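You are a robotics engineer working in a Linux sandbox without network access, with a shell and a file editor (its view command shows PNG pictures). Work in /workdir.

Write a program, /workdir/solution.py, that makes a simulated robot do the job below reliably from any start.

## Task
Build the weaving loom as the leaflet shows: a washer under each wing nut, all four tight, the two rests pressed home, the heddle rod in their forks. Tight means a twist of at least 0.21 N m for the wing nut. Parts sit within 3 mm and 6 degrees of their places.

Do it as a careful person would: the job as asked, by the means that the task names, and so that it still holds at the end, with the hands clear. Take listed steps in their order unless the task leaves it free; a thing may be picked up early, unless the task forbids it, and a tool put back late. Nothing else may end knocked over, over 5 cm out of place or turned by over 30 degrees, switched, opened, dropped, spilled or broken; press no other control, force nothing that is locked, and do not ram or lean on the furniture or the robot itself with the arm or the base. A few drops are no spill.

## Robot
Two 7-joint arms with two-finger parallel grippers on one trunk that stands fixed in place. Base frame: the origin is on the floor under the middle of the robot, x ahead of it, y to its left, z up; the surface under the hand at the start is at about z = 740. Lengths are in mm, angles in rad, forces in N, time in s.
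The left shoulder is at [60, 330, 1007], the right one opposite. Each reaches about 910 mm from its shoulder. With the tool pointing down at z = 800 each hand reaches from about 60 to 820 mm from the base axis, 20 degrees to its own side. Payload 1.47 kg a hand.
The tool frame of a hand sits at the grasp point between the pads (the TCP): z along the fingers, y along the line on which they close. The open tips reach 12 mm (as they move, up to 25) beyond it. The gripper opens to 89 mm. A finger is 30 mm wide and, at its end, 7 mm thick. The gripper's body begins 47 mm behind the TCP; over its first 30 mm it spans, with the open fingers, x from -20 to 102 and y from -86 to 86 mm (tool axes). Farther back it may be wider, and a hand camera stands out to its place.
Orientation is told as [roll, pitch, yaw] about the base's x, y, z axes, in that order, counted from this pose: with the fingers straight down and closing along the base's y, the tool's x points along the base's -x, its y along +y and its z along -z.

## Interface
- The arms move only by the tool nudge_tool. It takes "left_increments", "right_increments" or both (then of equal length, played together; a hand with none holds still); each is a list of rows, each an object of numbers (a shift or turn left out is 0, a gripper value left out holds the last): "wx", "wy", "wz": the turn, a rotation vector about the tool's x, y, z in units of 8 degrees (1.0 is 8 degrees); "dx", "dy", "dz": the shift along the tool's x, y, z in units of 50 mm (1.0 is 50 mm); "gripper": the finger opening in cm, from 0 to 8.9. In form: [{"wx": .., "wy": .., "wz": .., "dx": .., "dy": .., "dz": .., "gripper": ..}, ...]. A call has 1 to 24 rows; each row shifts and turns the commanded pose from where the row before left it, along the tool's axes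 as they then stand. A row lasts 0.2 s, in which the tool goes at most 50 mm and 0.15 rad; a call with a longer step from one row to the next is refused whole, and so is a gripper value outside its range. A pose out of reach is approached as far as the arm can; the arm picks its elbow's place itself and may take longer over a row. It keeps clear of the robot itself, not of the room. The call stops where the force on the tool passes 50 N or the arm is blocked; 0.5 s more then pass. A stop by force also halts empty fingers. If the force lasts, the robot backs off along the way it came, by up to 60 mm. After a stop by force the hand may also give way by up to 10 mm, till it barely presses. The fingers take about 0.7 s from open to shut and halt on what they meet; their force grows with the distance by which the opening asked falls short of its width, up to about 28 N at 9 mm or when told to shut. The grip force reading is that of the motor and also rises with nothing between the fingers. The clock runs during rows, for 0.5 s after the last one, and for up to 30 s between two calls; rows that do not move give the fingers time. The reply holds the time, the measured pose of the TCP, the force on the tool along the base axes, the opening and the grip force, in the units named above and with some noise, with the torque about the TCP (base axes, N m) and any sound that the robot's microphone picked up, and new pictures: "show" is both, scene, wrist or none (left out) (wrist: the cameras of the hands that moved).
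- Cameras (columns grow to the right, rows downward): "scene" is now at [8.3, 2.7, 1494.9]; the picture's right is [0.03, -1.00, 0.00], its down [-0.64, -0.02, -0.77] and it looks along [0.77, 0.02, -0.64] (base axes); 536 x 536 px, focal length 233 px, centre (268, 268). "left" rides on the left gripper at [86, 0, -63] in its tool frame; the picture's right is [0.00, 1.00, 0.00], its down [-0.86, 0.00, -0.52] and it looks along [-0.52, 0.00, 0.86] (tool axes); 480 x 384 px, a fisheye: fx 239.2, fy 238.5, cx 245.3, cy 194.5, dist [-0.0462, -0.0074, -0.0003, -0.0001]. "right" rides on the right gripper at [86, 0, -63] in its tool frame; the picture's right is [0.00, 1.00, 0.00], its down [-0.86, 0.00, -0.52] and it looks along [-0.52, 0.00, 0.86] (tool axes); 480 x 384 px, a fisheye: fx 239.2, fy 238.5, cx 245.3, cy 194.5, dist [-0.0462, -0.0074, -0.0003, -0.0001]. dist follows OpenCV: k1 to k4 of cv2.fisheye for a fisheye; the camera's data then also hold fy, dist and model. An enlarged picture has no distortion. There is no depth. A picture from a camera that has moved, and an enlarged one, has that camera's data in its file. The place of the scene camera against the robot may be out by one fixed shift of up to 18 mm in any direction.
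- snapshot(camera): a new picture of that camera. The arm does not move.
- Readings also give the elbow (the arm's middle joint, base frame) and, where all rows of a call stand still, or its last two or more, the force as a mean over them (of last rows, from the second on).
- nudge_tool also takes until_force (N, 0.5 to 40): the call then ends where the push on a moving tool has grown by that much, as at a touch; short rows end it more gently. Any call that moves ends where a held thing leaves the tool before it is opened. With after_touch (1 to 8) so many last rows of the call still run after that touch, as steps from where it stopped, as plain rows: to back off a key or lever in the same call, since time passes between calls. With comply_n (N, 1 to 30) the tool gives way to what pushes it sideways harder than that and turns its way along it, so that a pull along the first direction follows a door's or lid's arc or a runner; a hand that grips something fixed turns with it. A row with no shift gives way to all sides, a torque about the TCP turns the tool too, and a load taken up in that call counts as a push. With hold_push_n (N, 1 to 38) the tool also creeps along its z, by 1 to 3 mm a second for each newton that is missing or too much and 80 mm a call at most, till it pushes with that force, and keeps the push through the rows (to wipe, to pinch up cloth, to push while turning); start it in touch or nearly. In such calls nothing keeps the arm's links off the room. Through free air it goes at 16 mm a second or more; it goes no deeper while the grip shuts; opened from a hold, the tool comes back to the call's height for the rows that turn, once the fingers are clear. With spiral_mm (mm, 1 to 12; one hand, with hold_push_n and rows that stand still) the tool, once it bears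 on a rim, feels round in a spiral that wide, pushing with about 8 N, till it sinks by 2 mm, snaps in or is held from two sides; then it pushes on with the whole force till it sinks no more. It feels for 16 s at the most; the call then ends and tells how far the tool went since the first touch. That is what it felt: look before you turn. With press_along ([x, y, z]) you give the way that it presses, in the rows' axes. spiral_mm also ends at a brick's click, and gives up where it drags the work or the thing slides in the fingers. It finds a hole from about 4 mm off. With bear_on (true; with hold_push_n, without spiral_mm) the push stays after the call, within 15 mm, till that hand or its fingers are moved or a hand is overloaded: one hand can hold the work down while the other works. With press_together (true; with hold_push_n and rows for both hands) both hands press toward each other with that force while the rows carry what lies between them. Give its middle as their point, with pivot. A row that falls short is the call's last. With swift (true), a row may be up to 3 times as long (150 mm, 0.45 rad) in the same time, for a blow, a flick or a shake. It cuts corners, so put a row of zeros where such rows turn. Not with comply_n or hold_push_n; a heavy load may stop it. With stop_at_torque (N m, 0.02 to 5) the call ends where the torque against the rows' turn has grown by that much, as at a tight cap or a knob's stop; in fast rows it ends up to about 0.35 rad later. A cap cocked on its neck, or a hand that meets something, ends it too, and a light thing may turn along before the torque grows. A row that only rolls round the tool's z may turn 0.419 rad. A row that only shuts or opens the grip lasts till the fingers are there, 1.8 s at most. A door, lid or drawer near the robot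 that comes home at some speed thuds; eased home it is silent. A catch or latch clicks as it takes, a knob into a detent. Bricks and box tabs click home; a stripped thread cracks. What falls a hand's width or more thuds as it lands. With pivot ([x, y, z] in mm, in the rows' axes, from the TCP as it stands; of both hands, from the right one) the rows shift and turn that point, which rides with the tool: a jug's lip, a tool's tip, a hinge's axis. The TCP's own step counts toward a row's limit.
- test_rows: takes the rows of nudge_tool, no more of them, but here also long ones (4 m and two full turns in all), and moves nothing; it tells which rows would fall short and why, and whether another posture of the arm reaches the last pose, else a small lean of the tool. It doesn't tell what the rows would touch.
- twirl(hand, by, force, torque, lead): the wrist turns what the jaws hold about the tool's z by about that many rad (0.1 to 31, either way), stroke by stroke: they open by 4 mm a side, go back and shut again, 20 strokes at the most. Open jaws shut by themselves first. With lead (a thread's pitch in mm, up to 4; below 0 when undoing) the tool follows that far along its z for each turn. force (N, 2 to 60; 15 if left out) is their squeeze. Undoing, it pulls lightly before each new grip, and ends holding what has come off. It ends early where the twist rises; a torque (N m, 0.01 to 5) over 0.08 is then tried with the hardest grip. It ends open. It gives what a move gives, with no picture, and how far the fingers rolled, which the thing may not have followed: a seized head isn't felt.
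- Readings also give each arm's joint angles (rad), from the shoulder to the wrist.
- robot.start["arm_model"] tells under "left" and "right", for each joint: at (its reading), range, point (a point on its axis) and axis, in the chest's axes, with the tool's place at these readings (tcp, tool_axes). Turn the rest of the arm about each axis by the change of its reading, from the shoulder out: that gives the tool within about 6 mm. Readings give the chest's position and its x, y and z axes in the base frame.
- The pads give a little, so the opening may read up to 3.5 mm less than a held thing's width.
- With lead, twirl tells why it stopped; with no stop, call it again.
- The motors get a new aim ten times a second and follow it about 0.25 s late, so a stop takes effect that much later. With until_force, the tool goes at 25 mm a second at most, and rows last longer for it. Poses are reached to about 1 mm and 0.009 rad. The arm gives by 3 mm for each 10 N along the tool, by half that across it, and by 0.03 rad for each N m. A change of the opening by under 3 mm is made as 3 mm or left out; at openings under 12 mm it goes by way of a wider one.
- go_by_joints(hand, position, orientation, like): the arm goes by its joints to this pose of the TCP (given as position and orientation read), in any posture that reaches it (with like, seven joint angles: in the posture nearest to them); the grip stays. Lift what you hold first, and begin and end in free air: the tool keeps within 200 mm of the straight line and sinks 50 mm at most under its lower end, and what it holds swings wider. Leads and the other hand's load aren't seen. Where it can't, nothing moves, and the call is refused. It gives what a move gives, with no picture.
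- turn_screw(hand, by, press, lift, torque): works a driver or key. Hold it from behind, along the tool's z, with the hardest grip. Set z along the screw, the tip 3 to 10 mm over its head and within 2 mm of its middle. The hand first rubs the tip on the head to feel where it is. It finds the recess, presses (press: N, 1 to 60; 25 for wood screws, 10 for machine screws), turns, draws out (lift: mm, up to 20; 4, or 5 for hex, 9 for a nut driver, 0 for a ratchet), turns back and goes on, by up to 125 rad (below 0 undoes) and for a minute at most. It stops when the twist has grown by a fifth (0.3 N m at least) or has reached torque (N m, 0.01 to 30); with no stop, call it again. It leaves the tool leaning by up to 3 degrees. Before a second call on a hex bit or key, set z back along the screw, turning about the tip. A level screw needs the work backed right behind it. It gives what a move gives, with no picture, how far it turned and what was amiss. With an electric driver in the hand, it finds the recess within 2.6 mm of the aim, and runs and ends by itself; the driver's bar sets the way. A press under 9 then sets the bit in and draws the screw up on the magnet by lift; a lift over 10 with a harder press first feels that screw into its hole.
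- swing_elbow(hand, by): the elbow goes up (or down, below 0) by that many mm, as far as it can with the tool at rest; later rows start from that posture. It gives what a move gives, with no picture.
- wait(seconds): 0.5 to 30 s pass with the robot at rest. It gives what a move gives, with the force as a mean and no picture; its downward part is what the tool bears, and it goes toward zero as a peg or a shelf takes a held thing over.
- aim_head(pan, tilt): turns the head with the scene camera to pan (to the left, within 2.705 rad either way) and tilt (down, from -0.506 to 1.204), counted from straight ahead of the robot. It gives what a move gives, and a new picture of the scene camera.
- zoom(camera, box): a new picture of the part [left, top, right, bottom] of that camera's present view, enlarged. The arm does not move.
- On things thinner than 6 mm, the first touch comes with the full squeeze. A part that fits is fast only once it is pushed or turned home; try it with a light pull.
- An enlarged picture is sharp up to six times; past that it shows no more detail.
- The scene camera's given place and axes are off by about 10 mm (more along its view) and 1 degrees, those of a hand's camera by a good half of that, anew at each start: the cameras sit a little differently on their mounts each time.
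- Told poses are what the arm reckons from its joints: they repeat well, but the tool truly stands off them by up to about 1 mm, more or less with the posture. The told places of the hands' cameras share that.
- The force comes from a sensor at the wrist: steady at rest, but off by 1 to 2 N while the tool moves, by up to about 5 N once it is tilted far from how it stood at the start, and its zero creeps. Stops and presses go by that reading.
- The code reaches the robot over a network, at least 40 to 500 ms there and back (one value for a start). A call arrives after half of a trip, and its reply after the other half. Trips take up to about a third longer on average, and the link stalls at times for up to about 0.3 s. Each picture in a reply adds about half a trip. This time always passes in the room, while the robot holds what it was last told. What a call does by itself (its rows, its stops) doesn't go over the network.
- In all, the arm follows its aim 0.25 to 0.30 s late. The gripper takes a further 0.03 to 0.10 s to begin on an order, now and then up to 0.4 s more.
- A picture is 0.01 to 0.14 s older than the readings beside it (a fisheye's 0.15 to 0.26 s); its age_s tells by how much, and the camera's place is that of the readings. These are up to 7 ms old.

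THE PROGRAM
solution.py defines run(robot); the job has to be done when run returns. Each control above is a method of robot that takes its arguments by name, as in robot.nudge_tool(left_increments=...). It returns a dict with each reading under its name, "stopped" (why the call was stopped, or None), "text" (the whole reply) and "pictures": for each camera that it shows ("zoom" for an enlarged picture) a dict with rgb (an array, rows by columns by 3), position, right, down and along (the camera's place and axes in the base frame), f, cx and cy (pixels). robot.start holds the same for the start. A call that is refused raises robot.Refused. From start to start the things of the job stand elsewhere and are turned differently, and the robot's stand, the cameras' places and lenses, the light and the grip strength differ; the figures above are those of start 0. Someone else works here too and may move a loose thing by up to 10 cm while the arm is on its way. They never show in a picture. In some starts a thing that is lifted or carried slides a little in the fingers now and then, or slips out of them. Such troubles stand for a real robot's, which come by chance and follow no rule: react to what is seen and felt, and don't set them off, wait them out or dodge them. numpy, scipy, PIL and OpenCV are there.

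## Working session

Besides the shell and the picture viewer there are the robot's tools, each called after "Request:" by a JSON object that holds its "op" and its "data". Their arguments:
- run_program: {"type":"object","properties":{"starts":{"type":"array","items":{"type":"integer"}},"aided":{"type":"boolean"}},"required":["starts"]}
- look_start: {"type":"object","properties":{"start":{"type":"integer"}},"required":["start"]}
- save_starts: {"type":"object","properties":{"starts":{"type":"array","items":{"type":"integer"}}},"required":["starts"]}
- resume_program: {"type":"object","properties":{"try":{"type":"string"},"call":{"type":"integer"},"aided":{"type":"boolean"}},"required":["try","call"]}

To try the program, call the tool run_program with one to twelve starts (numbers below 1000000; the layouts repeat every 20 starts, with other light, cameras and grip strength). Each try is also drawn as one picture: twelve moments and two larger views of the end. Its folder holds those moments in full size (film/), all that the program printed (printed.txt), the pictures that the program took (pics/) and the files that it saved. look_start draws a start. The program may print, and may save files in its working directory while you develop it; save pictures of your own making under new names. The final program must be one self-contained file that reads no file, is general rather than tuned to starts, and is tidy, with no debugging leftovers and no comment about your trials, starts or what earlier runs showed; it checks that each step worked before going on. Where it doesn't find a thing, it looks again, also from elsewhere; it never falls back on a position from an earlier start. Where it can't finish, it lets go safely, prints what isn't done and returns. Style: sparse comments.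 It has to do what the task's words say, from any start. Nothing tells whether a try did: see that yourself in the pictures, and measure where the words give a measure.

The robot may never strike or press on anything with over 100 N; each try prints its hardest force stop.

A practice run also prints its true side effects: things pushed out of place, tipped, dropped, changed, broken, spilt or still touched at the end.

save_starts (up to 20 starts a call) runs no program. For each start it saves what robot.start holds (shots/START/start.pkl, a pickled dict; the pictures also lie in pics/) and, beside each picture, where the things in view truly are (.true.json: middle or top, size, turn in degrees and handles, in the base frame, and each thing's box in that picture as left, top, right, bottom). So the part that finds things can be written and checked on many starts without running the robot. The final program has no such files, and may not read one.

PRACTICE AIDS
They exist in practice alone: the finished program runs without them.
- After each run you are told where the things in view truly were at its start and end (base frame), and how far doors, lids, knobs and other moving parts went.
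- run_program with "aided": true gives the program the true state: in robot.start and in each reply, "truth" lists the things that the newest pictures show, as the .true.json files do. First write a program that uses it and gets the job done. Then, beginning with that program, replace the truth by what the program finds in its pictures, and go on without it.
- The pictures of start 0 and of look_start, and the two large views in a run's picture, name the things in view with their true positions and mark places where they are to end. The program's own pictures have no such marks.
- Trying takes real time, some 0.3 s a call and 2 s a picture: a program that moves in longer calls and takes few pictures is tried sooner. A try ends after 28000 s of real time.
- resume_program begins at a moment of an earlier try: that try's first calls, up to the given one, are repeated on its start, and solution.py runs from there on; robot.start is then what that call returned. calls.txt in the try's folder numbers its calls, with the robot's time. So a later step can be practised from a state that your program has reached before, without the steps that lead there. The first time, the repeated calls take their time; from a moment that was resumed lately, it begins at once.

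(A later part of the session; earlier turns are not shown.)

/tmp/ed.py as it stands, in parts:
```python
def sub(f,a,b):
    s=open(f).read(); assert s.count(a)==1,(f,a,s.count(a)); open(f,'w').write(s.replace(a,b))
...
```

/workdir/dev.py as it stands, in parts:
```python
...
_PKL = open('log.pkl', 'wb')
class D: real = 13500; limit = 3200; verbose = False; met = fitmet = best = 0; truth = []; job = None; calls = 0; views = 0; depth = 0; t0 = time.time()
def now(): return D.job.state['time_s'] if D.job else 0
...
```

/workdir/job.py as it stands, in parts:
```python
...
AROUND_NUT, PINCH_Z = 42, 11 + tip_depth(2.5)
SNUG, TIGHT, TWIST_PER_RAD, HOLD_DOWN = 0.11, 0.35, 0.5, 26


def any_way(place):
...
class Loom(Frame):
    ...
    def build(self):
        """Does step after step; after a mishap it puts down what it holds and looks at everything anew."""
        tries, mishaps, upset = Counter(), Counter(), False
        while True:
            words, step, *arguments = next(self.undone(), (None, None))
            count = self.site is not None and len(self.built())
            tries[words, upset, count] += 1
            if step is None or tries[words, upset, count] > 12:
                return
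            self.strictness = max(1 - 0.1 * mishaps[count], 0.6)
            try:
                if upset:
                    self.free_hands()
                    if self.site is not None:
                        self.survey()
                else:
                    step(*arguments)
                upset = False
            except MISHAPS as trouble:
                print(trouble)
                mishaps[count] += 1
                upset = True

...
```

```bash
cd /workdir && grep -h -o 'PRINT [a-z ]*' runs/*/dev.log 2>/dev/null | sort | uniq -c | sort -rn | head -30; grep -l 'washer has sl' runs/*/dev.log; grep -c 'STEP put_washer' runs/02[5-8]*/dev.log | awk -F: '{s+=$2} END {print s}'
```

```text
     29 PRINT the frame is not where it was 
     24 PRINT a washer does not lie on its beam
     20 PRINT a wing nut is not where it was 
     18 PRINT the frame is not in sight 
     16 PRINT a wing nut has slipped out of the hand 
     14 PRINT the frame is not where it was
     12 PRINT there is no way to take a washer 
     12 PRINT the frame is not in sight
     11 PRINT a washer is not where it was 
     10 PRINT a washer lies flat and cannot be brought to an edge 
      9 PRINT the left hand cannot reach 
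      9 PRINT a washer is missing
      8 PRINT the wings of a nut are not between the fingers 
      7 PRINT the washer is not to be seen in the hand 
      7 PRINT the board is not in sight 
      6 PRINT the rest is not to be seen in the hand 
      6 PRINT a wing nut is not in its place 
      6 PRINT a rest is missing
      5 PRINT 
      4 PRINT there is no way to take a washer
      4 PRINT a wing nut is not where it was
      4 PRINT a wing nut has slid in the fingers 
      4 PRINT a washer is missing 
      4 PRINT a rest is not in its place
      4 PRINT a rail is not where it was 
      4 PRINT a rail has slipped out of the hand 
      3 PRINT the wings of a nut are not between the fingers
      3 PRINT the left hand was stopped
      3 PRINT it found no way there
      3 PRINT a wing nut has slipped out of the hand
runs/026_start220/dev.log
121
```

```bash
cd /workdir && (time python3 dry.py "[2,17]") 2>&1 | tail -8
```

```text
left: 
2: t 1250 cpu 50 jumps 94 clasp:22 PRINT:1left: 
17: t 1172 cpu 26 jumps 90 clasp:19 PRINT:1
real	1m26.589s
user	1m16.080s
sys	0m0.464s
```

```bash
cd /workdir && for r in runs/028_start2*; do echo -n "$r "; tail -1 $r/dev.log; done; grep STEP runs/028_start253/dev.log | awk '{printf "%s:%s:%s ", $1, $4, $NF}'
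```

```text
runs/028_start240 2187.4 #1355 END real 12696 cpu 302
runs/028_start242 1694.1 #1017 END real 10549 cpu 191
runs/028_start243 2401.7 #1524 END real 13503 cpu 462
runs/028_start244 2536.7 #1245 END real 13504 cpu 296
runs/028_start247 2516.6 #1573 END real 13533 cpu 445
runs/028_start248 2240.8 #1209 END real 13504 cpu 270
runs/028_start251 2715.3 #1484 END real 13503 cpu 575
runs/028_start253 1922.7 #1169 END real 12053 cpu 236
runs/028_start256 1863.3 #1107 END real 12071 cpu 234
runs/028_start257 1353.9 #938 END real 6844 cpu 234
0.0:begin:r0 44.6:lay_rail:r184 97.7:lay_rail:r393 127.9:check:r534 141.2:square:r572 159.7:check:r681 172.1:lay_beam:r715 207.7:lay_beam:r875 241.8:put_washer:r1024 275.3:put_washer:r1200 308.5:put_washer:r1379 343.8:put_washer:r1553 383.9:check:r1731 400.8:start_nut:r1787 479.1:start_nut:r2060 652.0:check:r3796 663.5:square:r3835 687.8:check:r4073 700.2:screw_on:r4119 729.7:check:r4386 742.0:start_nut:r4431 785.1:start_nut:r4612 866.0:start_nut:r4957 1060.0:start_nut:r6812 1099.1:start_nut:r6994 1269.1:start_nut:r8433 1358.2:start_nut:r8728 1525.0:check:r10213 1539.2:put_rest:r10259 1670.7:press_rest:r10811 1684.9:put_rest:r10889 1787.5:put_rest:r11220 1848.5:press_rest:r11663 1868.1:put_rod:r11823 1901.0:check:r11977 
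```

```bash
cd /workdir && python3 - <<'EOF'
from ed import *
sub('job.py', "SNUG, TIGHT, TWIST_PER_RAD, HOLD_DOWN = 0.11, 0.35, 0.5, 26\n", "SNUG, TIGHT, TWIST_PER_RAD, HOLD_DOWN = 0.11, 0.35, 0.5, 26\nPATIENCE_S = 4200\n")
sub('job.py', "if step is None or tries[words, upset, count] > 12:", "if step is None or tries[words, upset, count] > 12 or self.state['time_s'] > PATIENCE_S:")
sub('dev.py', "real = 13500; limit = 3200", "real = 15500; limit = 3900")
EOF
./mk.sh && python3 dry.py "[9]" 2>&1 | tail -2; mkdir -p bak_r2 && cp geom.py parts.py see.py bench.py hand.py plan.py work.py job.py dev.py prog.py bak_r2/
```

```text
left: 
9: t 1253 cpu 58 jumps 98 clasp:22 PRINT:1
```

Request:
{"op": "run_program", "data": {"starts": [261,263,264,266,267,268,269,271,274,277,278,935]}}

```text
start 261: the program ran to its end; ended at 1900 s after 1099 calls; force stops 0; side effects: none; picture: runs/029_start261/film.png
truly, at the start (base frame, mm): loom rail middle [700.0, 263.0, 773.0], turned 101.0 degrees; warp beam middle [609.0, 435.0, 761.0], turned 0.0 degrees; warp beam middle [701.0, 524.0, 761.0], turned -18.0 degrees; steel washer middle [519.0, -75.0, 758.0], turned -90.0 degrees; heddle rod middle [629.0, -17.0, 760.0], turned -90.0 degrees; heddle rest middle [725.0, -162.0, 757.0], turned 20.0 degrees; heddle rest middle [716.0, -280.0, 755.0], turned -111.0 degrees; wing nut middle [493.0, -158.0, 755.0], turned -165.0 degrees; wing nut middle [564.0, -120.0, 754.0], turned -49.0 degrees; wing nut middle [539.0, -165.0, 754.0], turned 164.0 degrees; wing nut middle [592.0, -198.0, 754.0], turned 139.0 degrees; loom rail middle [505.0, 141.0, 773.0], turned 58.0 degrees; work board middle [639.0, 170.0, 751.0], turned -90.0 degrees
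truly, at the end (base frame, mm): loom rail middle [676.0, 204.0, 773.0], turned -90.0 degrees; warp beam middle [583.0, 322.0, 781.0], turned 0.0 degrees; warp beam middle [583.0, 85.0, 781.0], turned 1.0 degrees; steel washer middle [491.0, 321.0, 786.0], turned -93.0 degrees; heddle rod middle [629.0, -17.0, 760.0], turned -90.0 degrees; heddle rest middle [725.0, -162.0, 757.0], turned 20.0 degrees; heddle rest middle [716.0, -281.0, 755.0], turned -110.0 degrees; wing nut middle [675.0, 322.0, 795.0], turned 135.0 degrees; wing nut middle [564.0, -120.0, 754.0], turned -49.0 degrees; wing nut middle [539.0, -165.0, 754.0], turned 164.0 degrees; wing nut middle [592.0, -198.0, 754.0], turned 139.0 degrees; loom rail middle [491.0, 202.0, 773.0], turned 90.0 degrees; pompom kit box middle [294.0, -609.0, 758.0], turned 3.0 degrees; yarn skein middle [299.0, -699.0, 759.0], turned 4.0 degrees; label feeder middle [535.0, -664.0, 777.0], turned -90.0 degrees; pin tin middle [429.0, -789.0, 757.0], turned -90.0 degrees
left: put on washer 4, tighten wing nut 1, screw on wing nut 2, screw on wing nut 3, screw on wing nut 4, set in rest 1, set in rest 2, lay the heddle rod in the forks

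start 263: the program ran to its end; ended at 2289 s after 1222 calls; force stops 1, the hardest at 50 N; side effects: none; picture: runs/029_start263/film.png
truly, at the start (base frame, mm): loom rail middle [766.0, 282.0, 773.0], turned -126.0 degrees; warp beam middle [659.0, 435.0, 761.0], turned 0.0 degrees; warp beam middle [702.0, 522.0, 761.0], turned -170.0 degrees; steel washer middle [569.0, -75.0, 758.0], turned -90.0 degrees; steel washer middle [629.0, -75.0, 758.0], turned -90.0 degrees; heddle rod middle [679.0, -17.0, 760.0], turned -90.0 degrees; heddle rest middle [745.0, -212.0, 757.0], turned -7.0 degrees; heddle rest middle [686.0, -170.0, 757.0], turned -111.0 degrees; wing nut middle [618.0, -292.0, 746.0], turned 16.0 degrees; wing nut middle [727.0, -259.0, 754.0], turned -118.0 degrees; wing nut middle [550.0, -141.0, 754.0], turned 115.0 degrees; wing nut middle [780.0, -121.0, 754.0], turned -138.0 degrees; loom rail middle [570.0, 215.0, 773.0], turned 61.0 degrees
truly, at the end (base frame, mm): loom rail middle [726.0, 232.0, 773.0], turned -93.0 degrees; warp beam middle [640.0, 354.0, 781.0], turned -2.0 degrees; warp beam middle [629.0, 118.0, 781.0], turned 177.0 degrees; steel washer middle [548.0, 357.0, 786.0], turned -92.0 degrees; heddle rod middle [635.0, 236.0, 797.0], turned -92.0 degrees; heddle rest middle [543.0, 240.0, 782.0], turned 87.0 degrees; heddle rest middle [726.0, 232.0, 782.0], turned 87.0 degrees; wing nut middle [549.0, 357.0, 795.0], turned -99.0 degrees; wing nut middle [537.0, 122.0, 795.0], turned 57.0 degrees; wing nut middle [731.0, 350.0, 795.0], turned -92.0 degrees; loom rail middle [543.0, 240.0, 773.0], turned -93.0 degrees; pompom kit box middle [344.0, -609.0, 758.0], turned 3.0 degrees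; yarn skein middle [349.0, -699.0, 759.0], turned 4.0 degrees; label feeder middle [585.0, -664.0, 777.0], turned -90.0 degrees; yarn skein middle [349.0, -784.0, 759.0], turned 1.0 degrees; pin tin middle [479.0, -789.0, 757.0], turned -90.0 degrees
left:

start 264: the program ran to its end; ended at 1755 s after 1128 calls; force stops 0; side effects: none; picture: runs/029_start264/film.png
truly, at the start (base frame, mm): loom rail middle [691.0, 200.0, 773.0], turned 65.0 degrees; warp beam middle [548.0, 437.0, 761.0], turned 7.0 degrees; warp beam middle [647.0, 590.0, 761.0], turned 11.0 degrees; steel washer middle [519.0, -75.0, 758.0], turned -90.0 degrees; steel washer middle [579.0, -75.0, 758.0], turned -90.0 degrees; steel washer middle [639.0, -75.0, 758.0], turned -90.0 degrees; heddle rod middle [629.0, -17.0, 760.0], turned -90.0 degrees; heddle rest middle [573.0, -138.0, 757.0], turned 159.0 degrees; heddle rest middle [636.0, -283.0, 753.0], turned -170.0 degrees; wing nut middle [520.0, -189.0, 755.0], turned -175.0 degrees; wing nut middle [508.0, -262.0, 754.0], turned 131.0 degrees; wing nut middle [691.0, -251.0, 754.0], turned 41.0 degrees; wing nut middle [564.0, -259.0, 755.0], turned 95.0 degrees; loom rail middle [544.0, 170.0, 773.0], turned -90.0 degrees; work board middle [639.0, 170.0, 751.0], turned -90.0 degrees
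truly, at the end (base frame, mm): loom rail middle [672.0, 195.0, 773.0], turned 88.0 degrees; warp beam middle [577.0, 81.0, 781.0], turned -3.0 degrees; warp beam middle [585.0, 316.0, 781.0], turned -2.0 degrees; steel washer middle [493.0, 320.0, 786.0], turned -89.0 degrees; steel washer middle [676.0, 313.0, 786.0], turned -88.0 degrees; steel washer middle [668.0, 77.0, 786.0], turned -84.0 degrees; heddle rod middle [580.0, 198.0, 797.0], turned 88.0 degrees; heddle rest middle [672.0, 195.0, 782.0], turned 88.0 degrees; heddle rest middle [489.0, 202.0, 782.0], turned 88.0 degrees; wing nut middle [493.0, 320.0, 795.0], turned -121.0 degrees; wing nut middle [484.0, 84.0, 795.0], turned -48.0 degrees; wing nut middle [668.0, 77.0, 795.0], turned 59.0 degrees; wing nut middle [676.0, 313.0, 795.0], turned 41.0 degrees; loom rail middle [489.0, 202.0, 773.0], turned -92.0 degrees; pompom kit box middle [294.0, -609.0, 758.0], turned 3.0 degrees; yarn skein middle [299.0, -699.0, 759.0], turned 4.0 degrees
left:

start 266: the program ran to its end; ended at 3102 s after 1904 calls; force stops 0; side effects: none; picture: runs/029_start266/film.png
truly, at the start (base frame, mm): loom rail middle [639.0, 265.0, 773.0], turned 0.0 degrees; warp beam middle [651.0, 317.0, 761.0], turned 180.0 degrees; warp beam middle [583.0, 472.0, 761.0], turned -167.0 degrees; steel washer middle [519.0, -175.0, 758.0], turned -90.0 degrees; steel washer middle [579.0, -175.0, 758.0], turned -90.0 degrees; steel washer middle [639.0, -175.0, 758.0], turned -90.0 degrees; heddle rod middle [629.0, -117.0, 760.0], turned -90.0 degrees; heddle rest middle [576.0, -240.0, 757.0], turned 133.0 degrees; heddle rest middle [588.0, -317.0, 757.0], turned 12.0 degrees; wing nut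 middle [671.0, -357.0, 755.0], turned 60.0 degrees; wing nut middle [742.0, -216.0, 754.0], turned -79.0 degrees; wing nut middle [714.0, -266.0, 754.0], turned 171.0 degrees; wing nut middle [487.0, -262.0, 754.0], turned 166.0 degrees; loom rail middle [542.0, 125.0, 773.0], turned 28.0 degrees; work board middle [639.0, 70.0, 751.0], turned -90.0 degrees
truly, at the end (base frame, mm): loom rail middle [492.0, 103.0, 773.0], turned -92.0 degrees; warp beam middle [580.0, -19.0, 781.0], turned 177.0 degrees; warp beam middle [588.0, 217.0, 781.0], turned 178.0 degrees; steel washer middle [679.0, 213.0, 786.0], turned -114.0 degrees; steel washer middle [488.0, -16.0, 786.0], turned -88.0 degrees; steel washer middle [496.0, 220.0, 786.0], turned -88.0 degrees; heddle rod middle [629.0, -117.0, 760.0], turned -90.0 degrees; heddle rest middle [579.0, -243.0, 757.0], turned 130.0 degrees; heddle rest middle [588.0, -317.0, 757.0], turned 12.0 degrees; wing nut middle [680.0, 213.0, 795.0], turned 65.0 degrees; wing nut middle [488.0, -15.0, 795.0], turned -141.0 degrees; wing nut middle [672.0, -23.0, 795.0], turned -70.0 degrees; wing nut middle [496.0, 220.0, 795.0], turned -116.0 degrees; loom rail middle [676.0, 95.0, 773.0], turned -92.0 degrees; pompom kit box middle [294.0, -709.0, 758.0], turned 3.0 degrees; label feeder middle [535.0, -764.0, 777.0], turned -90.0 degrees
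left: set in rest 1, set in rest 2, lay the heddle rod in the forks

start 267: the program ran to its end; ended at 1955 s after 1115 calls; force stops 0; side effects: none; picture: runs/029_start267/film.png
truly, at the start (base frame, mm): loom rail middle [622.0, 230.0, 773.0], turned 91.0 degrees; warp beam middle [655.0, 586.0, 761.0], turned -7.0 degrees; warp beam middle [675.0, 461.0, 761.0], turned -37.0 degrees; steel washer middle [519.0, -75.0, 758.0], turned -90.0 degrees; steel washer middle [579.0, -75.0, 758.0], turned -90.0 degrees; steel washer middle [639.0, -75.0, 758.0], turned -90.0 degrees; heddle rod middle [629.0, -17.0, 760.0], turned -90.0 degrees; heddle rest middle [608.0, -267.0, 757.0], turned 167.0 degrees; heddle rest middle [607.0, -235.0, 774.0], turned 167.0 degrees; wing nut middle [664.0, -278.0, 747.0], turned -99.0 degrees; wing nut middle [746.0, -116.0, 755.0], turned -30.0 degrees; wing nut middle [731.0, -185.0, 754.0], turned -126.0 degrees; wing nut middle [706.0, -233.0, 754.0], turned -86.0 degrees; loom rail middle [468.0, 177.0, 773.0], turned -136.0 degrees; work board middle [639.0, 170.0, 751.0], turned -90.0 degrees
truly, at the end (base frame, mm): loom rail middle [673.0, 197.0, 773.0], turned -92.0 degrees; warp beam middle [586.0, 319.0, 781.0], turned -2.0 degrees; warp beam middle [576.0, 84.0, 781.0], turned -3.0 degrees; steel washer middle [678.0, 315.0, 786.0], turned -63.0 degrees; steel washer middle [495.0, 323.0, 786.0], turned -96.0 degrees; steel washer middle [668.0, 79.0, 786.0], turned -98.0 degrees; heddle rod middle [581.0, 201.0, 797.0], turned 87.0 degrees; heddle rest middle [490.0, 205.0, 782.0], turned 87.0 degrees; heddle rest middle [673.0, 197.0, 782.0], turned -92.0 degrees; wing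 nut middle [495.0, 323.0, 795.0], turned -132.0 degrees; wing nut middle [668.0, 79.0, 795.0], turned 64.0 degrees; wing nut middle [678.0, 315.0, 795.0], turned -98.0 degrees; loom rail middle [490.0, 205.0, 773.0], turned -93.0 degrees; pompom kit box middle [294.0, -609.0, 758.0], turned 3.0 degrees; yarn skein middle [299.0, -699.0, 759.0], turned 4.0 degrees; label feeder middle [535.0, -664.0, 777.0], turned -90.0 degrees
left:

start 268: the program ran to its end; ended at 1620 s after 964 calls; force stops 0; side effects: none; picture: runs/029_start268/film.png
truly, at the start (base frame, mm): loom rail middle [647.0, 184.0, 773.0], turned 171.0 degrees; warp beam middle [609.0, 285.0, 761.0], turned 0.0 degrees; warp beam middle [580.0, 398.0, 761.0], turned 176.0 degrees; steel washer middle [519.0, -225.0, 758.0], turned -90.0 degrees; heddle rod middle [629.0, -167.0, 760.0], turned -90.0 degrees; heddle rest middle [657.0, -353.0, 776.0], turned 86.0 degrees; heddle rest middle [698.0, -386.0, 757.0], turned -47.0 degrees; wing nut middle [605.0, -385.0, 754.0], turned -9.0 degrees; wing nut middle [696.0, -328.0, 755.0], turned 107.0 degrees; wing nut middle [507.0, -430.0, 747.0], turned -141.0 degrees; loom rail middle [468.0, 23.0, 773.0], turned 160.0 degrees; work board middle [639.0, 20.0, 751.0], turned -90.0 degrees
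truly, at the end (base frame, mm): loom rail middle [675.0, 41.0, 773.0], turned -92.0 degrees; warp beam middle [581.0, -74.0, 781.0], turned -2.0 degrees; warp beam middle [586.0, 162.0, 781.0], turned 178.0 degrees; steel washer middle [678.0, 160.0, 786.0], turned -98.0 degrees; steel washer middle [493.0, 165.0, 786.0], turned -85.0 degrees; steel washer middle [489.0, -71.0, 786.0], turned -91.0 degrees; heddle rod middle [583.0, 44.0, 797.0], turned -92.0 degrees; heddle rest middle [675.0, 41.0, 782.0], turned 88.0 degrees; heddle rest middle [491.0, 47.0, 782.0], turned 89.0 degrees; wing nut middle [672.0, -77.0, 795.0], turned -72.0 degrees; wing nut middle [494.0, 165.0, 795.0], turned -118.0 degrees; wing nut middle [488.0, -71.0, 795.0], turned -144.0 degrees; loom rail middle [491.0, 47.0, 773.0], turned 89.0 degrees; pompom kit box middle [294.0, -759.0, 758.0], turned 3.0 degrees; label feeder middle [535.0, -814.0, 777.0], turned -90.0 degrees; yarn skein middle [299.0, -849.0, 759.0], turned 4.0 degrees
left:

start 269: the program ran to its end; ended at 3431 s after 1904 calls; force stops 0; side effects: none; picture: runs/029_start269/film.png
truly, at the start (base frame, mm): loom rail middle [812.0, 152.0, 773.0], turned -104.0 degrees; warp beam middle [659.0, 335.0, 761.0], turned 0.0 degrees; warp beam middle [637.0, 491.0, 761.0], turned 86.0 degrees; heddle rod middle [679.0, -117.0, 760.0], turned -90.0 degrees; heddle rest middle [593.0, -356.0, 757.0], turned 98.0 degrees; heddle rest middle [756.0, -355.0, 757.0], turned -24.0 degrees; wing nut middle [693.0, -347.0, 754.0], turned 163.0 degrees; wing nut middle [646.0, -293.0, 754.0], turned 0.0 degrees; wing nut middle [648.0, -216.0, 754.0], turned -59.0 degrees; loom rail middle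 [530.0, 43.0, 773.0], turned -179.0 degrees; work board middle [689.0, 70.0, 751.0], turned -90.0 degrees
truly, at the end (base frame, mm): loom rail middle [709.0, 44.0, 773.0], turned 87.0 degrees; warp beam middle [623.0, 166.0, 781.0], turned -2.0 degrees; warp beam middle [613.0, -70.0, 781.0], turned 177.0 degrees; steel washer middle [531.0, 170.0, 786.0], turned -85.0 degrees; steel washer middle [521.0, -66.0, 786.0], turned -87.0 degrees; heddle rod middle [617.0, 48.0, 797.0], turned 87.0 degrees; heddle rest middle [526.0, 52.0, 782.0], turned 87.0 degrees; heddle rest middle [709.0, 44.0, 782.0], turned 87.0 degrees; wing nut middle [532.0, 170.0, 795.0], turned 63.0 degrees; wing nut middle [520.0, -66.0, 795.0], turned 42.0 degrees; wing nut middle [714.0, 162.0, 795.0], turned 66.0 degrees; loom rail middle [526.0, 52.0, 773.0], turned 87.0 degrees; pompom kit box middle [344.0, -709.0, 758.0], turned 3.0 degrees; yarn skein middle [349.0, -799.0, 759.0], turned 4.0 degrees; label feeder middle [585.0, -764.0, 777.0], turned -90.0 degrees; yarn skein middle [349.0, -884.0, 759.0], turned 1.0 degrees
left:

start 271: the program ran to its end; ended at 1969 s after 1242 calls; force stops 0; side effects: none; picture: runs/029_start271/film.png
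truly, at the start (base frame, mm): loom rail middle [692.0, 120.0, 773.0], turned -87.0 degrees; warp beam middle [659.0, 335.0, 761.0], turned 0.0 degrees; warp beam middle [612.0, 478.0, 761.0], turned -50.0 degrees; heddle rod middle [679.0, -117.0, 760.0], turned -90.0 degrees; heddle rest middle [559.0, -302.0, 776.0], turned 71.0 degrees; heddle rest middle [622.0, -253.0, 757.0], turned -109.0 degrees; wing nut middle [632.0, -367.0, 752.0], turned 101.0 degrees; wing nut middle [641.0, -301.0, 754.0], turned 4.0 degrees; loom rail middle [523.0, 66.0, 773.0], turned -115.0 degrees
truly, at the end (base frame, mm): loom rail middle [716.0, 210.0, 773.0], turned -92.0 degrees; warp beam middle [628.0, 331.0, 781.0], turned 178.0 degrees; warp beam middle [621.0, 96.0, 781.0], turned -2.0 degrees; steel washer middle [537.0, 335.0, 786.0], turned 31.0 degrees; heddle rod middle [624.0, 214.0, 797.0], turned -92.0 degrees; heddle rest middle [716.0, 210.0, 782.0], turned 88.0 degrees; heddle rest middle [533.0, 217.0, 782.0], turned 88.0 degrees; wing nut middle [712.0, 92.0, 795.0], turned -118.0 degrees; wing nut middle [537.0, 335.0, 795.0], turned 59.0 degrees; loom rail middle [533.0, 217.0, 773.0], turned -92.0 degrees; pompom kit box middle [344.0, -709.0, 758.0], turned 3.0 degrees; yarn skein middle [349.0, -799.0, 759.0], turned 4.0 degrees; label feeder middle [585.0, -764.0, 777.0], turned -90.0 degrees; yarn skein middle [349.0, -884.0, 759.0], turned 1.0 degrees; pin tin middle [479.0, -889.0, 757.0], turned -90.0 degrees
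left:

start 274: the program ran to its end; ended at 2041 s after 1272 calls; force stops 0; side effects: none; picture: runs/029_start274/film.png
truly, at the start (base frame, mm): loom rail middle [677.0, 62.0, 773.0], turned -80.0 degrees; warp beam middle [609.0, 235.0, 761.0], turned 0.0 degrees; warp beam middle [657.0, 372.0, 761.0], turned -32.0 degrees; steel washer middle [519.0, -275.0, 758.0], turned -90.0 degrees; steel washer middle [579.0, -275.0, 758.0], turned -90.0 degrees; heddle rod middle [629.0, -217.0, 760.0], turned -90.0 degrees; heddle rest middle [529.0, -458.0, 757.0], turned 5.0 degrees; heddle rest middle [590.0, -413.0, 757.0], turned 156.0 degrees; wing nut middle [744.0, -389.0, 755.0], turned -37.0 degrees; wing nut middle [574.0, -325.0, 754.0], turned -162.0 degrees; wing nut middle [678.0, -325.0, 754.0], turned -124.0 degrees; wing nut middle [692.0, -434.0, 754.0], turned 49.0 degrees; loom rail middle [481.0, 32.0, 773.0], turned -26.0 degrees; work board middle [639.0, -30.0, 751.0], turned -90.0 degrees
truly, at the end (base frame, mm): loom rail middle [672.0, -3.0, 773.0], turned -92.0 degrees; warp beam middle [583.0, 118.0, 781.0], turned -2.0 degrees; warp beam middle [576.0, -118.0, 781.0], turned -3.0 degrees; steel washer middle [492.0, 122.0, 786.0], turned -117.0 degrees; steel washer middle [484.0, -114.0, 786.0], turned -86.0 degrees; heddle rod middle [580.0, 0.0, 797.0], turned -92.0 degrees; heddle rest middle [672.0, -3.0, 782.0], turned 88.0 degrees; heddle rest middle [488.0, 4.0, 782.0], turned 88.0 degrees; wing nut middle [484.0, -114.0, 795.0], turned -180.0 degrees; wing nut middle [668.0, -121.0, 795.0], turned -76.0 degrees; wing nut middle [492.0, 122.0, 795.0], turned -126.0 degrees; loom rail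 middle [488.0, 4.0, 773.0], turned -92.0 degrees; pompom kit box middle [294.0, -809.0, 758.0], turned 3.0 degrees; label feeder middle [535.0, -864.0, 777.0], turned -90.0 degrees; yarn skein middle [299.0, -899.0, 759.0], turned 4.0 degrees
left:

start 277: the program ran to its end; ended at 2124 s after 1347 calls; force stops 0; side effects: none; picture: runs/029_start277/film.png
truly, at the start (base frame, mm): loom rail middle [668.0, 154.0, 773.0], turned -70.0 degrees; warp beam middle [609.0, 335.0, 761.0], turned 0.0 degrees; warp beam middle [558.0, 465.0, 761.0], turned -17.0 degrees; steel washer middle [519.0, -175.0, 758.0], turned -90.0 degrees; steel washer middle [579.0, -175.0, 758.0], turned -90.0 degrees; steel washer middle [639.0, -175.0, 758.0], turned -90.0 degrees; heddle rod middle [629.0, -117.0, 760.0], turned -90.0 degrees; heddle rest middle [551.0, -358.0, 757.0], turned -37.0 degrees; heddle rest middle [644.0, -385.0, 753.0], turned 153.0 degrees; wing nut middle [689.0, -233.0, 755.0], turned -22.0 degrees; wing nut middle [551.0, -249.0, 754.0], turned 152.0 degrees; wing nut middle [742.0, -247.0, 754.0], turned 7.0 degrees; wing nut middle [732.0, -293.0, 754.0], turned -141.0 degrees; loom rail middle [452.0, 92.0, 772.0], turned 159.0 degrees; work board middle [639.0, 70.0, 751.0], turned -90.0 degrees
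truly, at the end (base frame, mm): loom rail middle [673.0, 88.0, 773.0], turned 86.0 degrees; warp beam middle [573.0, -23.0, 781.0], turned -5.0 degrees; warp beam middle [589.0, 213.0, 781.0], turned -4.0 degrees; steel washer middle [682.0, 206.0, 786.0], turned -100.0 degrees; steel washer middle [665.0, -29.0, 786.0], turned -83.0 degrees; steel washer middle [481.0, -16.0, 786.0], turned -89.0 degrees; steel washer middle [497.0, 219.0, 786.0], turned -169.0 degrees; heddle rod middle [581.0, 94.0, 797.0], turned -94.0 degrees; heddle rest middle [489.0, 102.0, 782.0], turned 86.0 degrees; heddle rest middle [673.0, 88.0, 782.0], turned 86.0 degrees; wing nut middle [497.0, 219.0, 795.0], turned 24.0 degrees; wing nut middle [481.0, -16.0, 795.0], turned 39.0 degrees; wing nut middle [682.0, 205.0, 795.0], turned -126.0 degrees; wing nut middle [665.0, -30.0, 795.0], turned -71.0 degrees; loom rail middle [489.0, 102.0, 773.0], turned 86.0 degrees; pompom kit box middle [294.0, -709.0, 758.0], turned 3.0 degrees
left:

start 278: the program ran to its end; ended at 1437 s after 975 calls; force stops 1, the hardest at 50 N; side effects: none; picture: runs/029_start278/film.png
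truly, at the start (base frame, mm): loom rail middle [689.0, 315.0, 773.0], turned 0.0 degrees; warp beam middle [689.0, 543.0, 761.0], turned -18.0 degrees; warp beam middle [673.0, 426.0, 761.0], turned -5.0 degrees; steel washer middle [569.0, -125.0, 758.0], turned -90.0 degrees; heddle rod middle [679.0, -67.0, 760.0], turned -90.0 degrees; heddle rest middle [620.0, -230.0, 757.0], turned -24.0 degrees; heddle rest middle [779.0, -228.0, 757.0], turned -25.0 degrees; wing nut middle [537.0, -228.0, 755.0], turned -24.0 degrees; wing nut middle [633.0, -308.0, 755.0], turned 30.0 degrees; wing nut middle [583.0, -179.0, 754.0], turned 180.0 degrees; loom rail middle [555.0, 66.0, 773.0], turned -3.0 degrees
truly, at the end (base frame, mm): loom rail middle [690.0, 243.0, 773.0], turned -110.0 degrees; warp beam middle [558.0, 131.0, 781.0], turned 1.0 degrees; warp beam middle [639.0, 353.0, 781.0], turned 0.0 degrees; steel washer middle [547.0, 353.0, 786.0], turned -48.0 degrees; heddle rod middle [680.0, -67.0, 760.0], turned -90.0 degrees; heddle rest middle [620.0, -229.0, 757.0], turned -24.0 degrees; heddle rest middle [779.0, -228.0, 757.0], turned -25.0 degrees; wing nut middle [537.0, -228.0, 755.0], turned -24.0 degrees; wing nut middle [731.0, 354.0, 795.0], turned -63.0 degrees; wing nut middle [584.0, -178.0, 754.0], turned 180.0 degrees; loom rail middle [507.0, 241.0, 773.0], turned -110.0 degrees; pompom kit box middle [344.0, -659.0, 758.0], turned 3.0 degrees; yarn skein middle [349.0, -749.0, 759.0], turned 4.0 degrees; label feeder middle [585.0, -714.0, 777.0], turned -90.0 degrees; yarn skein middle [349.0, -834.0, 759.0], turned 1.0 degrees; pin tin middle [479.0, -839.0, 757.0], turned -90.0 degrees
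left: square the frame, put on washer 3, put on washer 2, put on washer 4, tighten wing nut 1, screw on wing nut 2, screw on wing nut 3, screw on wing nut 4, set in rest 1, set in rest 2, lay the heddle rod

start 935: the program ran to its end; ended at 557 s after 332 calls; force stops 0; side effects: none; picture: runs/029_start935/film.png
truly, at the start (base frame, mm): loom rail middle [719.0, 211.0, 773.0], turned 110.0 degrees; warp beam middle [643.0, 435.0, 761.0], turned -4.0 degrees; warp beam middle [563.0, 574.0, 761.0], turned 166.0 degrees; steel washer middle [519.0, -75.0, 758.0], turned -90.0 degrees; steel washer middle [579.0, -75.0, 758.0], turned -90.0 degrees; steel washer middle [639.0, -75.0, 758.0], turned -90.0 degrees; heddle rod middle [629.0, -17.0, 760.0], turned -90.0 degrees; heddle rest middle [645.0, -258.0, 757.0], turned -113.0 degrees; heddle rest middle [742.0, -214.0, 757.0], turned 0.0 degrees; wing nut middle [540.0, -265.0, 753.0], turned 31.0 degrees; wing nut middle [707.0, -118.0, 754.0], turned 3.0 degrees; wing nut middle [507.0, -155.0, 754.0], turned -118.0 degrees; wing nut middle [682.0, -176.0, 754.0], turned -20.0 degrees; loom rail middle [465.0, 78.0, 773.0], turned -18.0 degrees; work board middle [639.0, 170.0, 751.0], turned -90.0 degrees
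truly, at the end (base frame, mm): loom rail middle [719.0, 211.0, 773.0], turned 110.0 degrees; warp beam middle [643.0, 435.0, 761.0], turned -4.0 degrees; warp beam middle [563.0, 574.0, 761.0], turned 166.0 degrees; steel washer middle [505.0, 268.0, 750.0], turned -94.0 degrees; steel washer middle [576.0, 269.0, 750.0], turned -90.0 degrees; steel washer middle [497.0, 219.0, 750.0], turned -89.0 degrees; steel washer middle [523.0, 142.0, 750.0], turned -89.0 degrees; heddle rod middle [629.0, -17.0, 760.0], turned -90.0 degrees; heddle rest middle [645.0, -258.0, 757.0], turned -113.0 degrees; heddle rest middle [742.0, -214.0, 757.0], turned 0.0 degrees; wing nut middle [540.0, -265.0, 753.0], turned 31.0 degrees; wing nut middle [707.0, -118.0, 754.0], turned 3.0 degrees; wing nut middle [507.0, -155.0, 754.0], turned -118.0 degrees; wing nut middle [682.0, -176.0, 754.0], turned -20.0 degrees; loom rail middle [465.0, 78.0, 773.0], turned -18.0 degrees
['a washer is not where it was', 'a washer is not where it was', 'a washer is not where it was', 'a washer is not where it was']
```

```bash
cd /workdir
for r in runs/029_start*; do echo "== $r"; grep -E 'PRINT|BUG|END' $r/dev.log | sed -E 's/ +/ /g; s/PRINT //; s/\[[0-9., ]*\]$//' | cut -c1-110 | awk '{t=$1; $1=""; $2=""; if ($0==p) {n++} else {if (p!="") print pt, p, (n>1?"x"n:""); p=$0; pt=t; n=1}} END {print pt, p}' | head -24; done
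```

```text
== runs/029_start261
311.0   a beam has slipped out of the hand 
980.0   a washer is not in its place 
1111.0   a washer is not where it was 
1179.0   a washer lies flat and cannot be brought to an edge 
1228.2   a washer is missing 
1304.8   a washer is not where it was 
1375.8   a washer lies flat and cannot be brought to an edge 
1428.6   a washer is missing 
1506.2   a washer is not where it was 
1557.7   a washer is missing x2
1696.4   a washer is not where it was x2
1824.4   a washer is missing 
1899.5   Not done: put on washer 4, tighten wing nut 1, screw on wing nut 2, screw on wing nut 3, screw on 
1899.5   END real 6815 cpu 335
== runs/029_start263
1523.3   the wing nut is not to be seen in the hand 
1939.3   it found no way there; nothing moved 
2289.2   The loom is built. 
2289.2   END real 11777 cpu 199
== runs/029_start264
192.8   a beam has slipped out of the hand 
1035.9   a wing nut has slipped out of the hand 
1755.1   The loom is built. 
1755.1   END real 9648 cpu 185
== runs/029_start266
135.0   a rail has slipped out of the hand 
909.8   a wing nut has slipped out of the hand x2
1723.4   it found no way there; nothing moved x12
3101.5   Not done: set in rest 1, set in rest 2, lay the heddle rod in the forks 
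3101.5   END real 14274 cpu 347
== runs/029_start267
1092.8   a wing nut has slipped out of the hand 
1955.0   The loom is built. 
1955.0   END real 10473 cpu 169
== runs/029_start268
1619.7   The loom is built. 
1619.7   END real 8739 cpu 157
== runs/029_start269
1703.8   it found no way there; nothing moved x11
3430.9   The loom is built. 
3430.9   END real 15221 cpu 389
== runs/029_start271
82.0   a beam has slipped out of the hand 
538.1   a wing nut has slipped out of the hand x2
1969.1   The loom is built. 
1969.1   END real 9990 cpu 221
== runs/029_start274
494.1   a wing nut is not where it was 
1295.0   a wing nut is missing 
1632.7   it found no way there; nothing moved x2
2040.6   The loom is built. 
2040.6   END real 10947 cpu 191
== runs/029_start277
108.9   a rail is not where it was 
270.1   a beam is not in its place 
1051.6   a wing nut is not where it was 
1166.6   a washer is not in its place 
1166.6   the right hand cannot reach [248. 4. 819.] 
1860.4   it found no way there; nothing moved 
2124.2   The loom is built. 
2124.2   END real 11450 cpu 224
== runs/029_start278
669.1   the frame is not where it was 
728.7   a rail is not where it was x12
1437.2   Not done: square the frame, put on washer 3, put on washer 2, put on washer 4, tighten wing nut 1, 
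1437.2   END real 5228 cpu 297
== runs/029_start935
189.2   a washer is not where it was x4
551.8   END real 2287 cpu 89
```

```bash
cd /workdir && ./ev 029_start266 1690 1860 | cut -c1-250 | head -30; echo; ./ev 029_start269 1680 1800 | cut -c1-250 | head -16; echo; ./ev 029_start274 1600 1760 | cut -c1-250 | head -24
```

```text
1696 inspect v243 r <rest [568.4 -247.7 757.] yaw -47.0 tilt 89.4> met 0.63
1696 clasp <[578. -239. 757.] right c2.1 w40+14 p-26/r-0->p64 [677. 95. 773.]>
1705 lower -0.30
1708 regard v244 r w 40.2 [-18.4 -0.2 32.7] yaw 90.1 tilt 115.8 met 0.77
1723 PRINT it found no way there; nothing moved [88.9, 40.2]
1723 put_back right
1732 lower -1.46
1758 locate v245 [0.2 -0.3 -0.4 -0.9]
1786 audit [] built 12 [[0.3, 0.9], [0.2, 0.9]]
1786 STEP put_rest 0 r10180
1786 study <rest [586. -305.4 757.] yaw -168.1 tilt 89.7>
1801 study <rest [567.2 -248.8 757.4] yaw -47.2 tilt 90.6>
1810 (<[577. -240. 757.] right c2.8 w40+14 p-17/r0->p73 [677. 95. 773.]> True) 0.7s
1819 inspect v273 r <rest [568.3 -247.1 757.] yaw -47.2 tilt 89.2> met 0.64
1819 clasp <[578. -238. 757.] right c2.3 w40+14 p-26/r-0->p63 [677. 95. 773.]>
1825 lower -0.54
1829 regard v274 r w 40.2 [-22.3 -0.1 34.8] yaw 90.0 tilt 115.1 met 0.78
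1842 PRINT it found no way there; nothing moved [88.9, 40.2]
1842 put_back right
1851 lower -1.30


1685 lower 1.22
1689 regard v181 r w 40.0 [-38.6 0.2 30.] yaw 89.6 tilt 107.6 met 0.80
1703 PRINT it found no way there; nothing moved [88.8, 40.0]
1703 put_back right
1713 lower -1.36
1741 locate v182 [0.5 0.8 -0.5 1.5]
1774 audit [] built 12 [[1.1, 0.2], [0.7, 0.2]]
1774 STEP put_rest 0 r9704
1774 study <rest [579.2 -357.4 757.] yaw -81.3 tilt 89.7>
1789 study <rest [760.3 -342. 757.] yaw 155.5 tilt 89.4>
1798 (<[755. -354. 757.] right c2.4 w40+14 p-17/r-0->p74 [709. 44. 772.]> True) 1.3s


1604 (<[528. -457. 757.] right c2.3 w40+14 p-26/r-0->p65 [670. -6. 772.]> True) 0.8s
1613 inspect v231 r <rest [527.3 -444.4 757.1] yaw -175.2 tilt 90.1> met 0.45
1613 clasp <[528. -457. 757.] right c1.8 w40+14 p-26/r-0->p64 [670. -6. 772.]>
1623 lower 1.10
1626 regard v232 r w 39.9 [-23.1 0.1 30.1] yaw 90.2 tilt 115.6 met 0.81
1632 PRINT it found no way there; nothing moved [88.8, 39.9]
1632 put_back right
1640 lower -0.24
1664 locate v233 [1. 1.3 -0.7 -1.6]
1684 audit [] built 12 [[0.2, 0.8], [-0.1, 0.8]]
1684 STEP put_rest 0 r9415
1684 study <rest [527.4 -442. 761.] yaw -175.5 tilt 98.4>
1694 study <rest [584.7 -423.4 757.] yaw -23.3 tilt 89.5>
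1700 (<[527. -456. 757.] right c2.3 w40+14 p-26/r-0->p65 [669. -6. 772.]> True) 0.4s
1706 inspect v261 r <rest [526.2 -443.6 757.1] yaw -174.9 tilt 90.2> met 0.46
1706 clasp <[527. -457. 757.] right c1.8 w40+14 p-26/r-0->p64 [669. -6. 772.]>
1711 lower 1.09
1714 regard v262 r w 39.9 [-23.8 0. 30.6] yaw 90.6 tilt 115.5 met 0.81
1721 PRINT it found no way there; nothing moved [88.8, 39.9]
1721 put_back right
1727 lower 7.93
1750 locate v263 [0.3 -0.9 -0.5 -1.5]
```

```bash
cd /workdir && grep -n -B12 -A3 'found no way' runs/029_start266/dev.log | sed -n 1,22p | cut -c1-260; awk '$1>1700 && $1<1730' runs/029_start266/calls.txt | head; grep -E '^ *(10[5-9][0-9]|11[0-3][0-9])\b' runs/029_start266/calls.txt | tr '\n' ';' | cut -c1-2500
```

```text
353-1669.0 #944 audit [] built 12 [[0.4, 1.0], [-0.3, 1.0]]
354-1669.0 #944 STEP put_rest 0 r9799
355-1669.0 #944 study <rest [ 586.2 -304.1  756.9] yaw -168.7 tilt 83.2>
356-1679.4 #951    v239 met 0.77 <rest [ 586.1 -304.9  757.4] yaw -168.4 tilt 90.6>
357-1679.4 #951 study <rest [ 567.8 -249.   758.4] yaw -47.0 tilt 90.6>
358-1689.0 #956    v241 met 0.74 <rest [ 567.5 -249.4  757. ] yaw -46.9 tilt 89.9>
359-1689.0 #956 first_carry .. .. .. -> (<[ 577. -240.  757.] right c2.8 w40+14 p-26/r-0->p64 [677.  95. 773.]> True) 0.7s
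360-1696.6 #959 inspect v243 r <rest [ 568.4 -247.7  757. ] yaw -47.0 tilt 89.4> d [-0.6  0.   1.8  0.8  0.2 -0. ] met 0.63
361-1696.6 #959 clasp <[ 578. -239.  757.] right c2.1 w40+14 p-26/r-0->p64 [677.  95. 773.]>
362-1705.4 #964  lower -0.30 miss [ 0.23 -0.25] F [ 0.7 -0.7 -0.3] w 53.4
363-1706.6 #965  grip 31 40.2
364-1708.8 #967 regard v244 r w 40.2 [-18.4  -0.2  32.7] yaw 90.1 tilt 115.8 d [-0.3  1.  -5.  -1.4  0.7 -0.3] met 0.77
365:1723.4 #975 PRINT it found no way there; nothing moved [88.9, 40.2]
366-1723.4 #975 put_back right
367-1732.0 #979  lower -1.46 miss [-0.5  0. ] F [ 1.  -0.3 -0.3] w 40.2
368-1737.8 #982 survey
--
384-1786.7 #1024      <rest [ 567.2 -248.8  757.4] yaw -47.2 tilt 90.6> False
385-1786.7 #1024 STEP put_rest 0 r10180
386-1786.7 #1024 study <rest [ 586.  -305.4  757. ] yaw -168.1 tilt 89.7>
387-1801.2 #1031    v269 met 0.74 <rest [ 586.3 -305.1  758.2] yaw -168.4 tilt 91.8>
388-1801.2 #1031 study <rest [ 567.2 -248.8  757.4] yaw -47.2 tilt 90.6>
1701 2828.9 s zoom
1702 2829.3 s zoom
1703 2829.7 s zoom
1704 2830.1 s zoom
1705 2836.2 s go_by_joints
1706 2837.6 s nudge_tool
1707 2840.6 s go_by_joints
1708 2842.8 s nudge_tool
1709 2844.2 s nudge_tool
1710 2844.4 s zoom
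1050 1845.6 s go_by_joints;1051 1848.0 s nudge_tool;1052 1849.0 s nudge_tool;1053 1851.9 s nudge_tool;1054 1853.2 s nudge_tool;1055 1855.5 s nudge_tool;1056 1857.7 s nudge_tool;1057 1860.7 s go_by_joints;1058 1862.9 s nudge_tool;1059 1864.4 s go_by_joints;1060 1865.8 s nudge_tool;1061 1866.0 s zoom;1062 1866.4 s zoom;1063 1866.8 s zoom;1064 1867.2 s zoom;1065 1867.6 s zoom;1066 1868.1 s zoom;1067 1868.4 s zoom;1068 1868.8 s zoom;1069 1869.2 s zoom;1070 1871.7 s go_by_joints;1071 1873.8 s nudge_tool;1072 1876.0 s go_by_joints;1073 1878.2 s nudge_tool;1074 1878.5 s zoom;1075 1878.9 s zoom;1076 1879.3 s zoom;1077 1879.7 s zoom;1078 1880.1 s zoom;1079 1880.5 s zoom;1080 1880.9 s zoom;1081 1881.3 s zoom;1082 1881.8 s zoom;1083 1886.3 s go_by_joints;1084 1887.8 s nudge_tool;1085 1890.4 s go_by_joints;1086 1892.6 s nudge_tool;1087 1894.0 s nudge_tool;1088 1894.3 s zoom;1089 1896.2 s nudge_tool;1090 1896.5 s zoom;1091 1898.4 s nudge_tool;1092 1898.7 s zoom;1093 1901.0 s nudge_tool;1094 1901.3 s zoom;1095 1903.2 s nudge_tool;1096 1903.4 s zoom;1097 1905.3 s nudge_tool;1098 1905.6 s zoom;1099 1911.0 s go_by_joints;1100 1913.2 s nudge_tool;1101 1915.6 s go_by_joints;1102 1917.8 s nudge_tool;1103 1918.0 s zoom;1104 1919.7 s nudge_tool;1105 1920.0 s zoom;1106 1925.3 s go_by_joints;1107 1927.5 s nudge_tool;1108 1927.8 s zoom;1109 1929.6 s nudge_tool;1110 1929.8 s zoom;1111 1933.8 s go_by_joints;1112 1935.3 s nudge_tool;1113 1935.6 s zoom;1114 1938.1 s nudge_tool;1115 1939.3 s nudge_tool;1116 1940.5 s nudge_tool;1117 1941.7 s nudge_tool;1118 1942.8 s nudge_tool;1119 1945.7 s nudge_tool;1120 1946.8 s nudge_tool;1121 1949.0 s nudge_tool;1122 1949.3 s zoom;1123 1952.4 s nudge_tool;1124 1954.0 s go_by_joints;1125 1955.7 s go_by_joints;1126 1957.2 s nudge_tool;1127 1960.5 s go_by_joints;1128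 1963.4 s go_by_joints;1129 1966.5 s go_by_joints;1130 1968.8 s nudge_tool;1131 1969.8 s nudge_tool;1132 1972.7 s nudge_tool;1133 1973.9 s nudge_tool;1134 1976.0 s nudge_tool;1135 1978.2 s nudge_tool;1136 1980.4 s go_by_joints;1137 1981.8 s nudge_tool;1138 1984.1 s go_by_joints;1139 1986.3 s nudge_tool;
```

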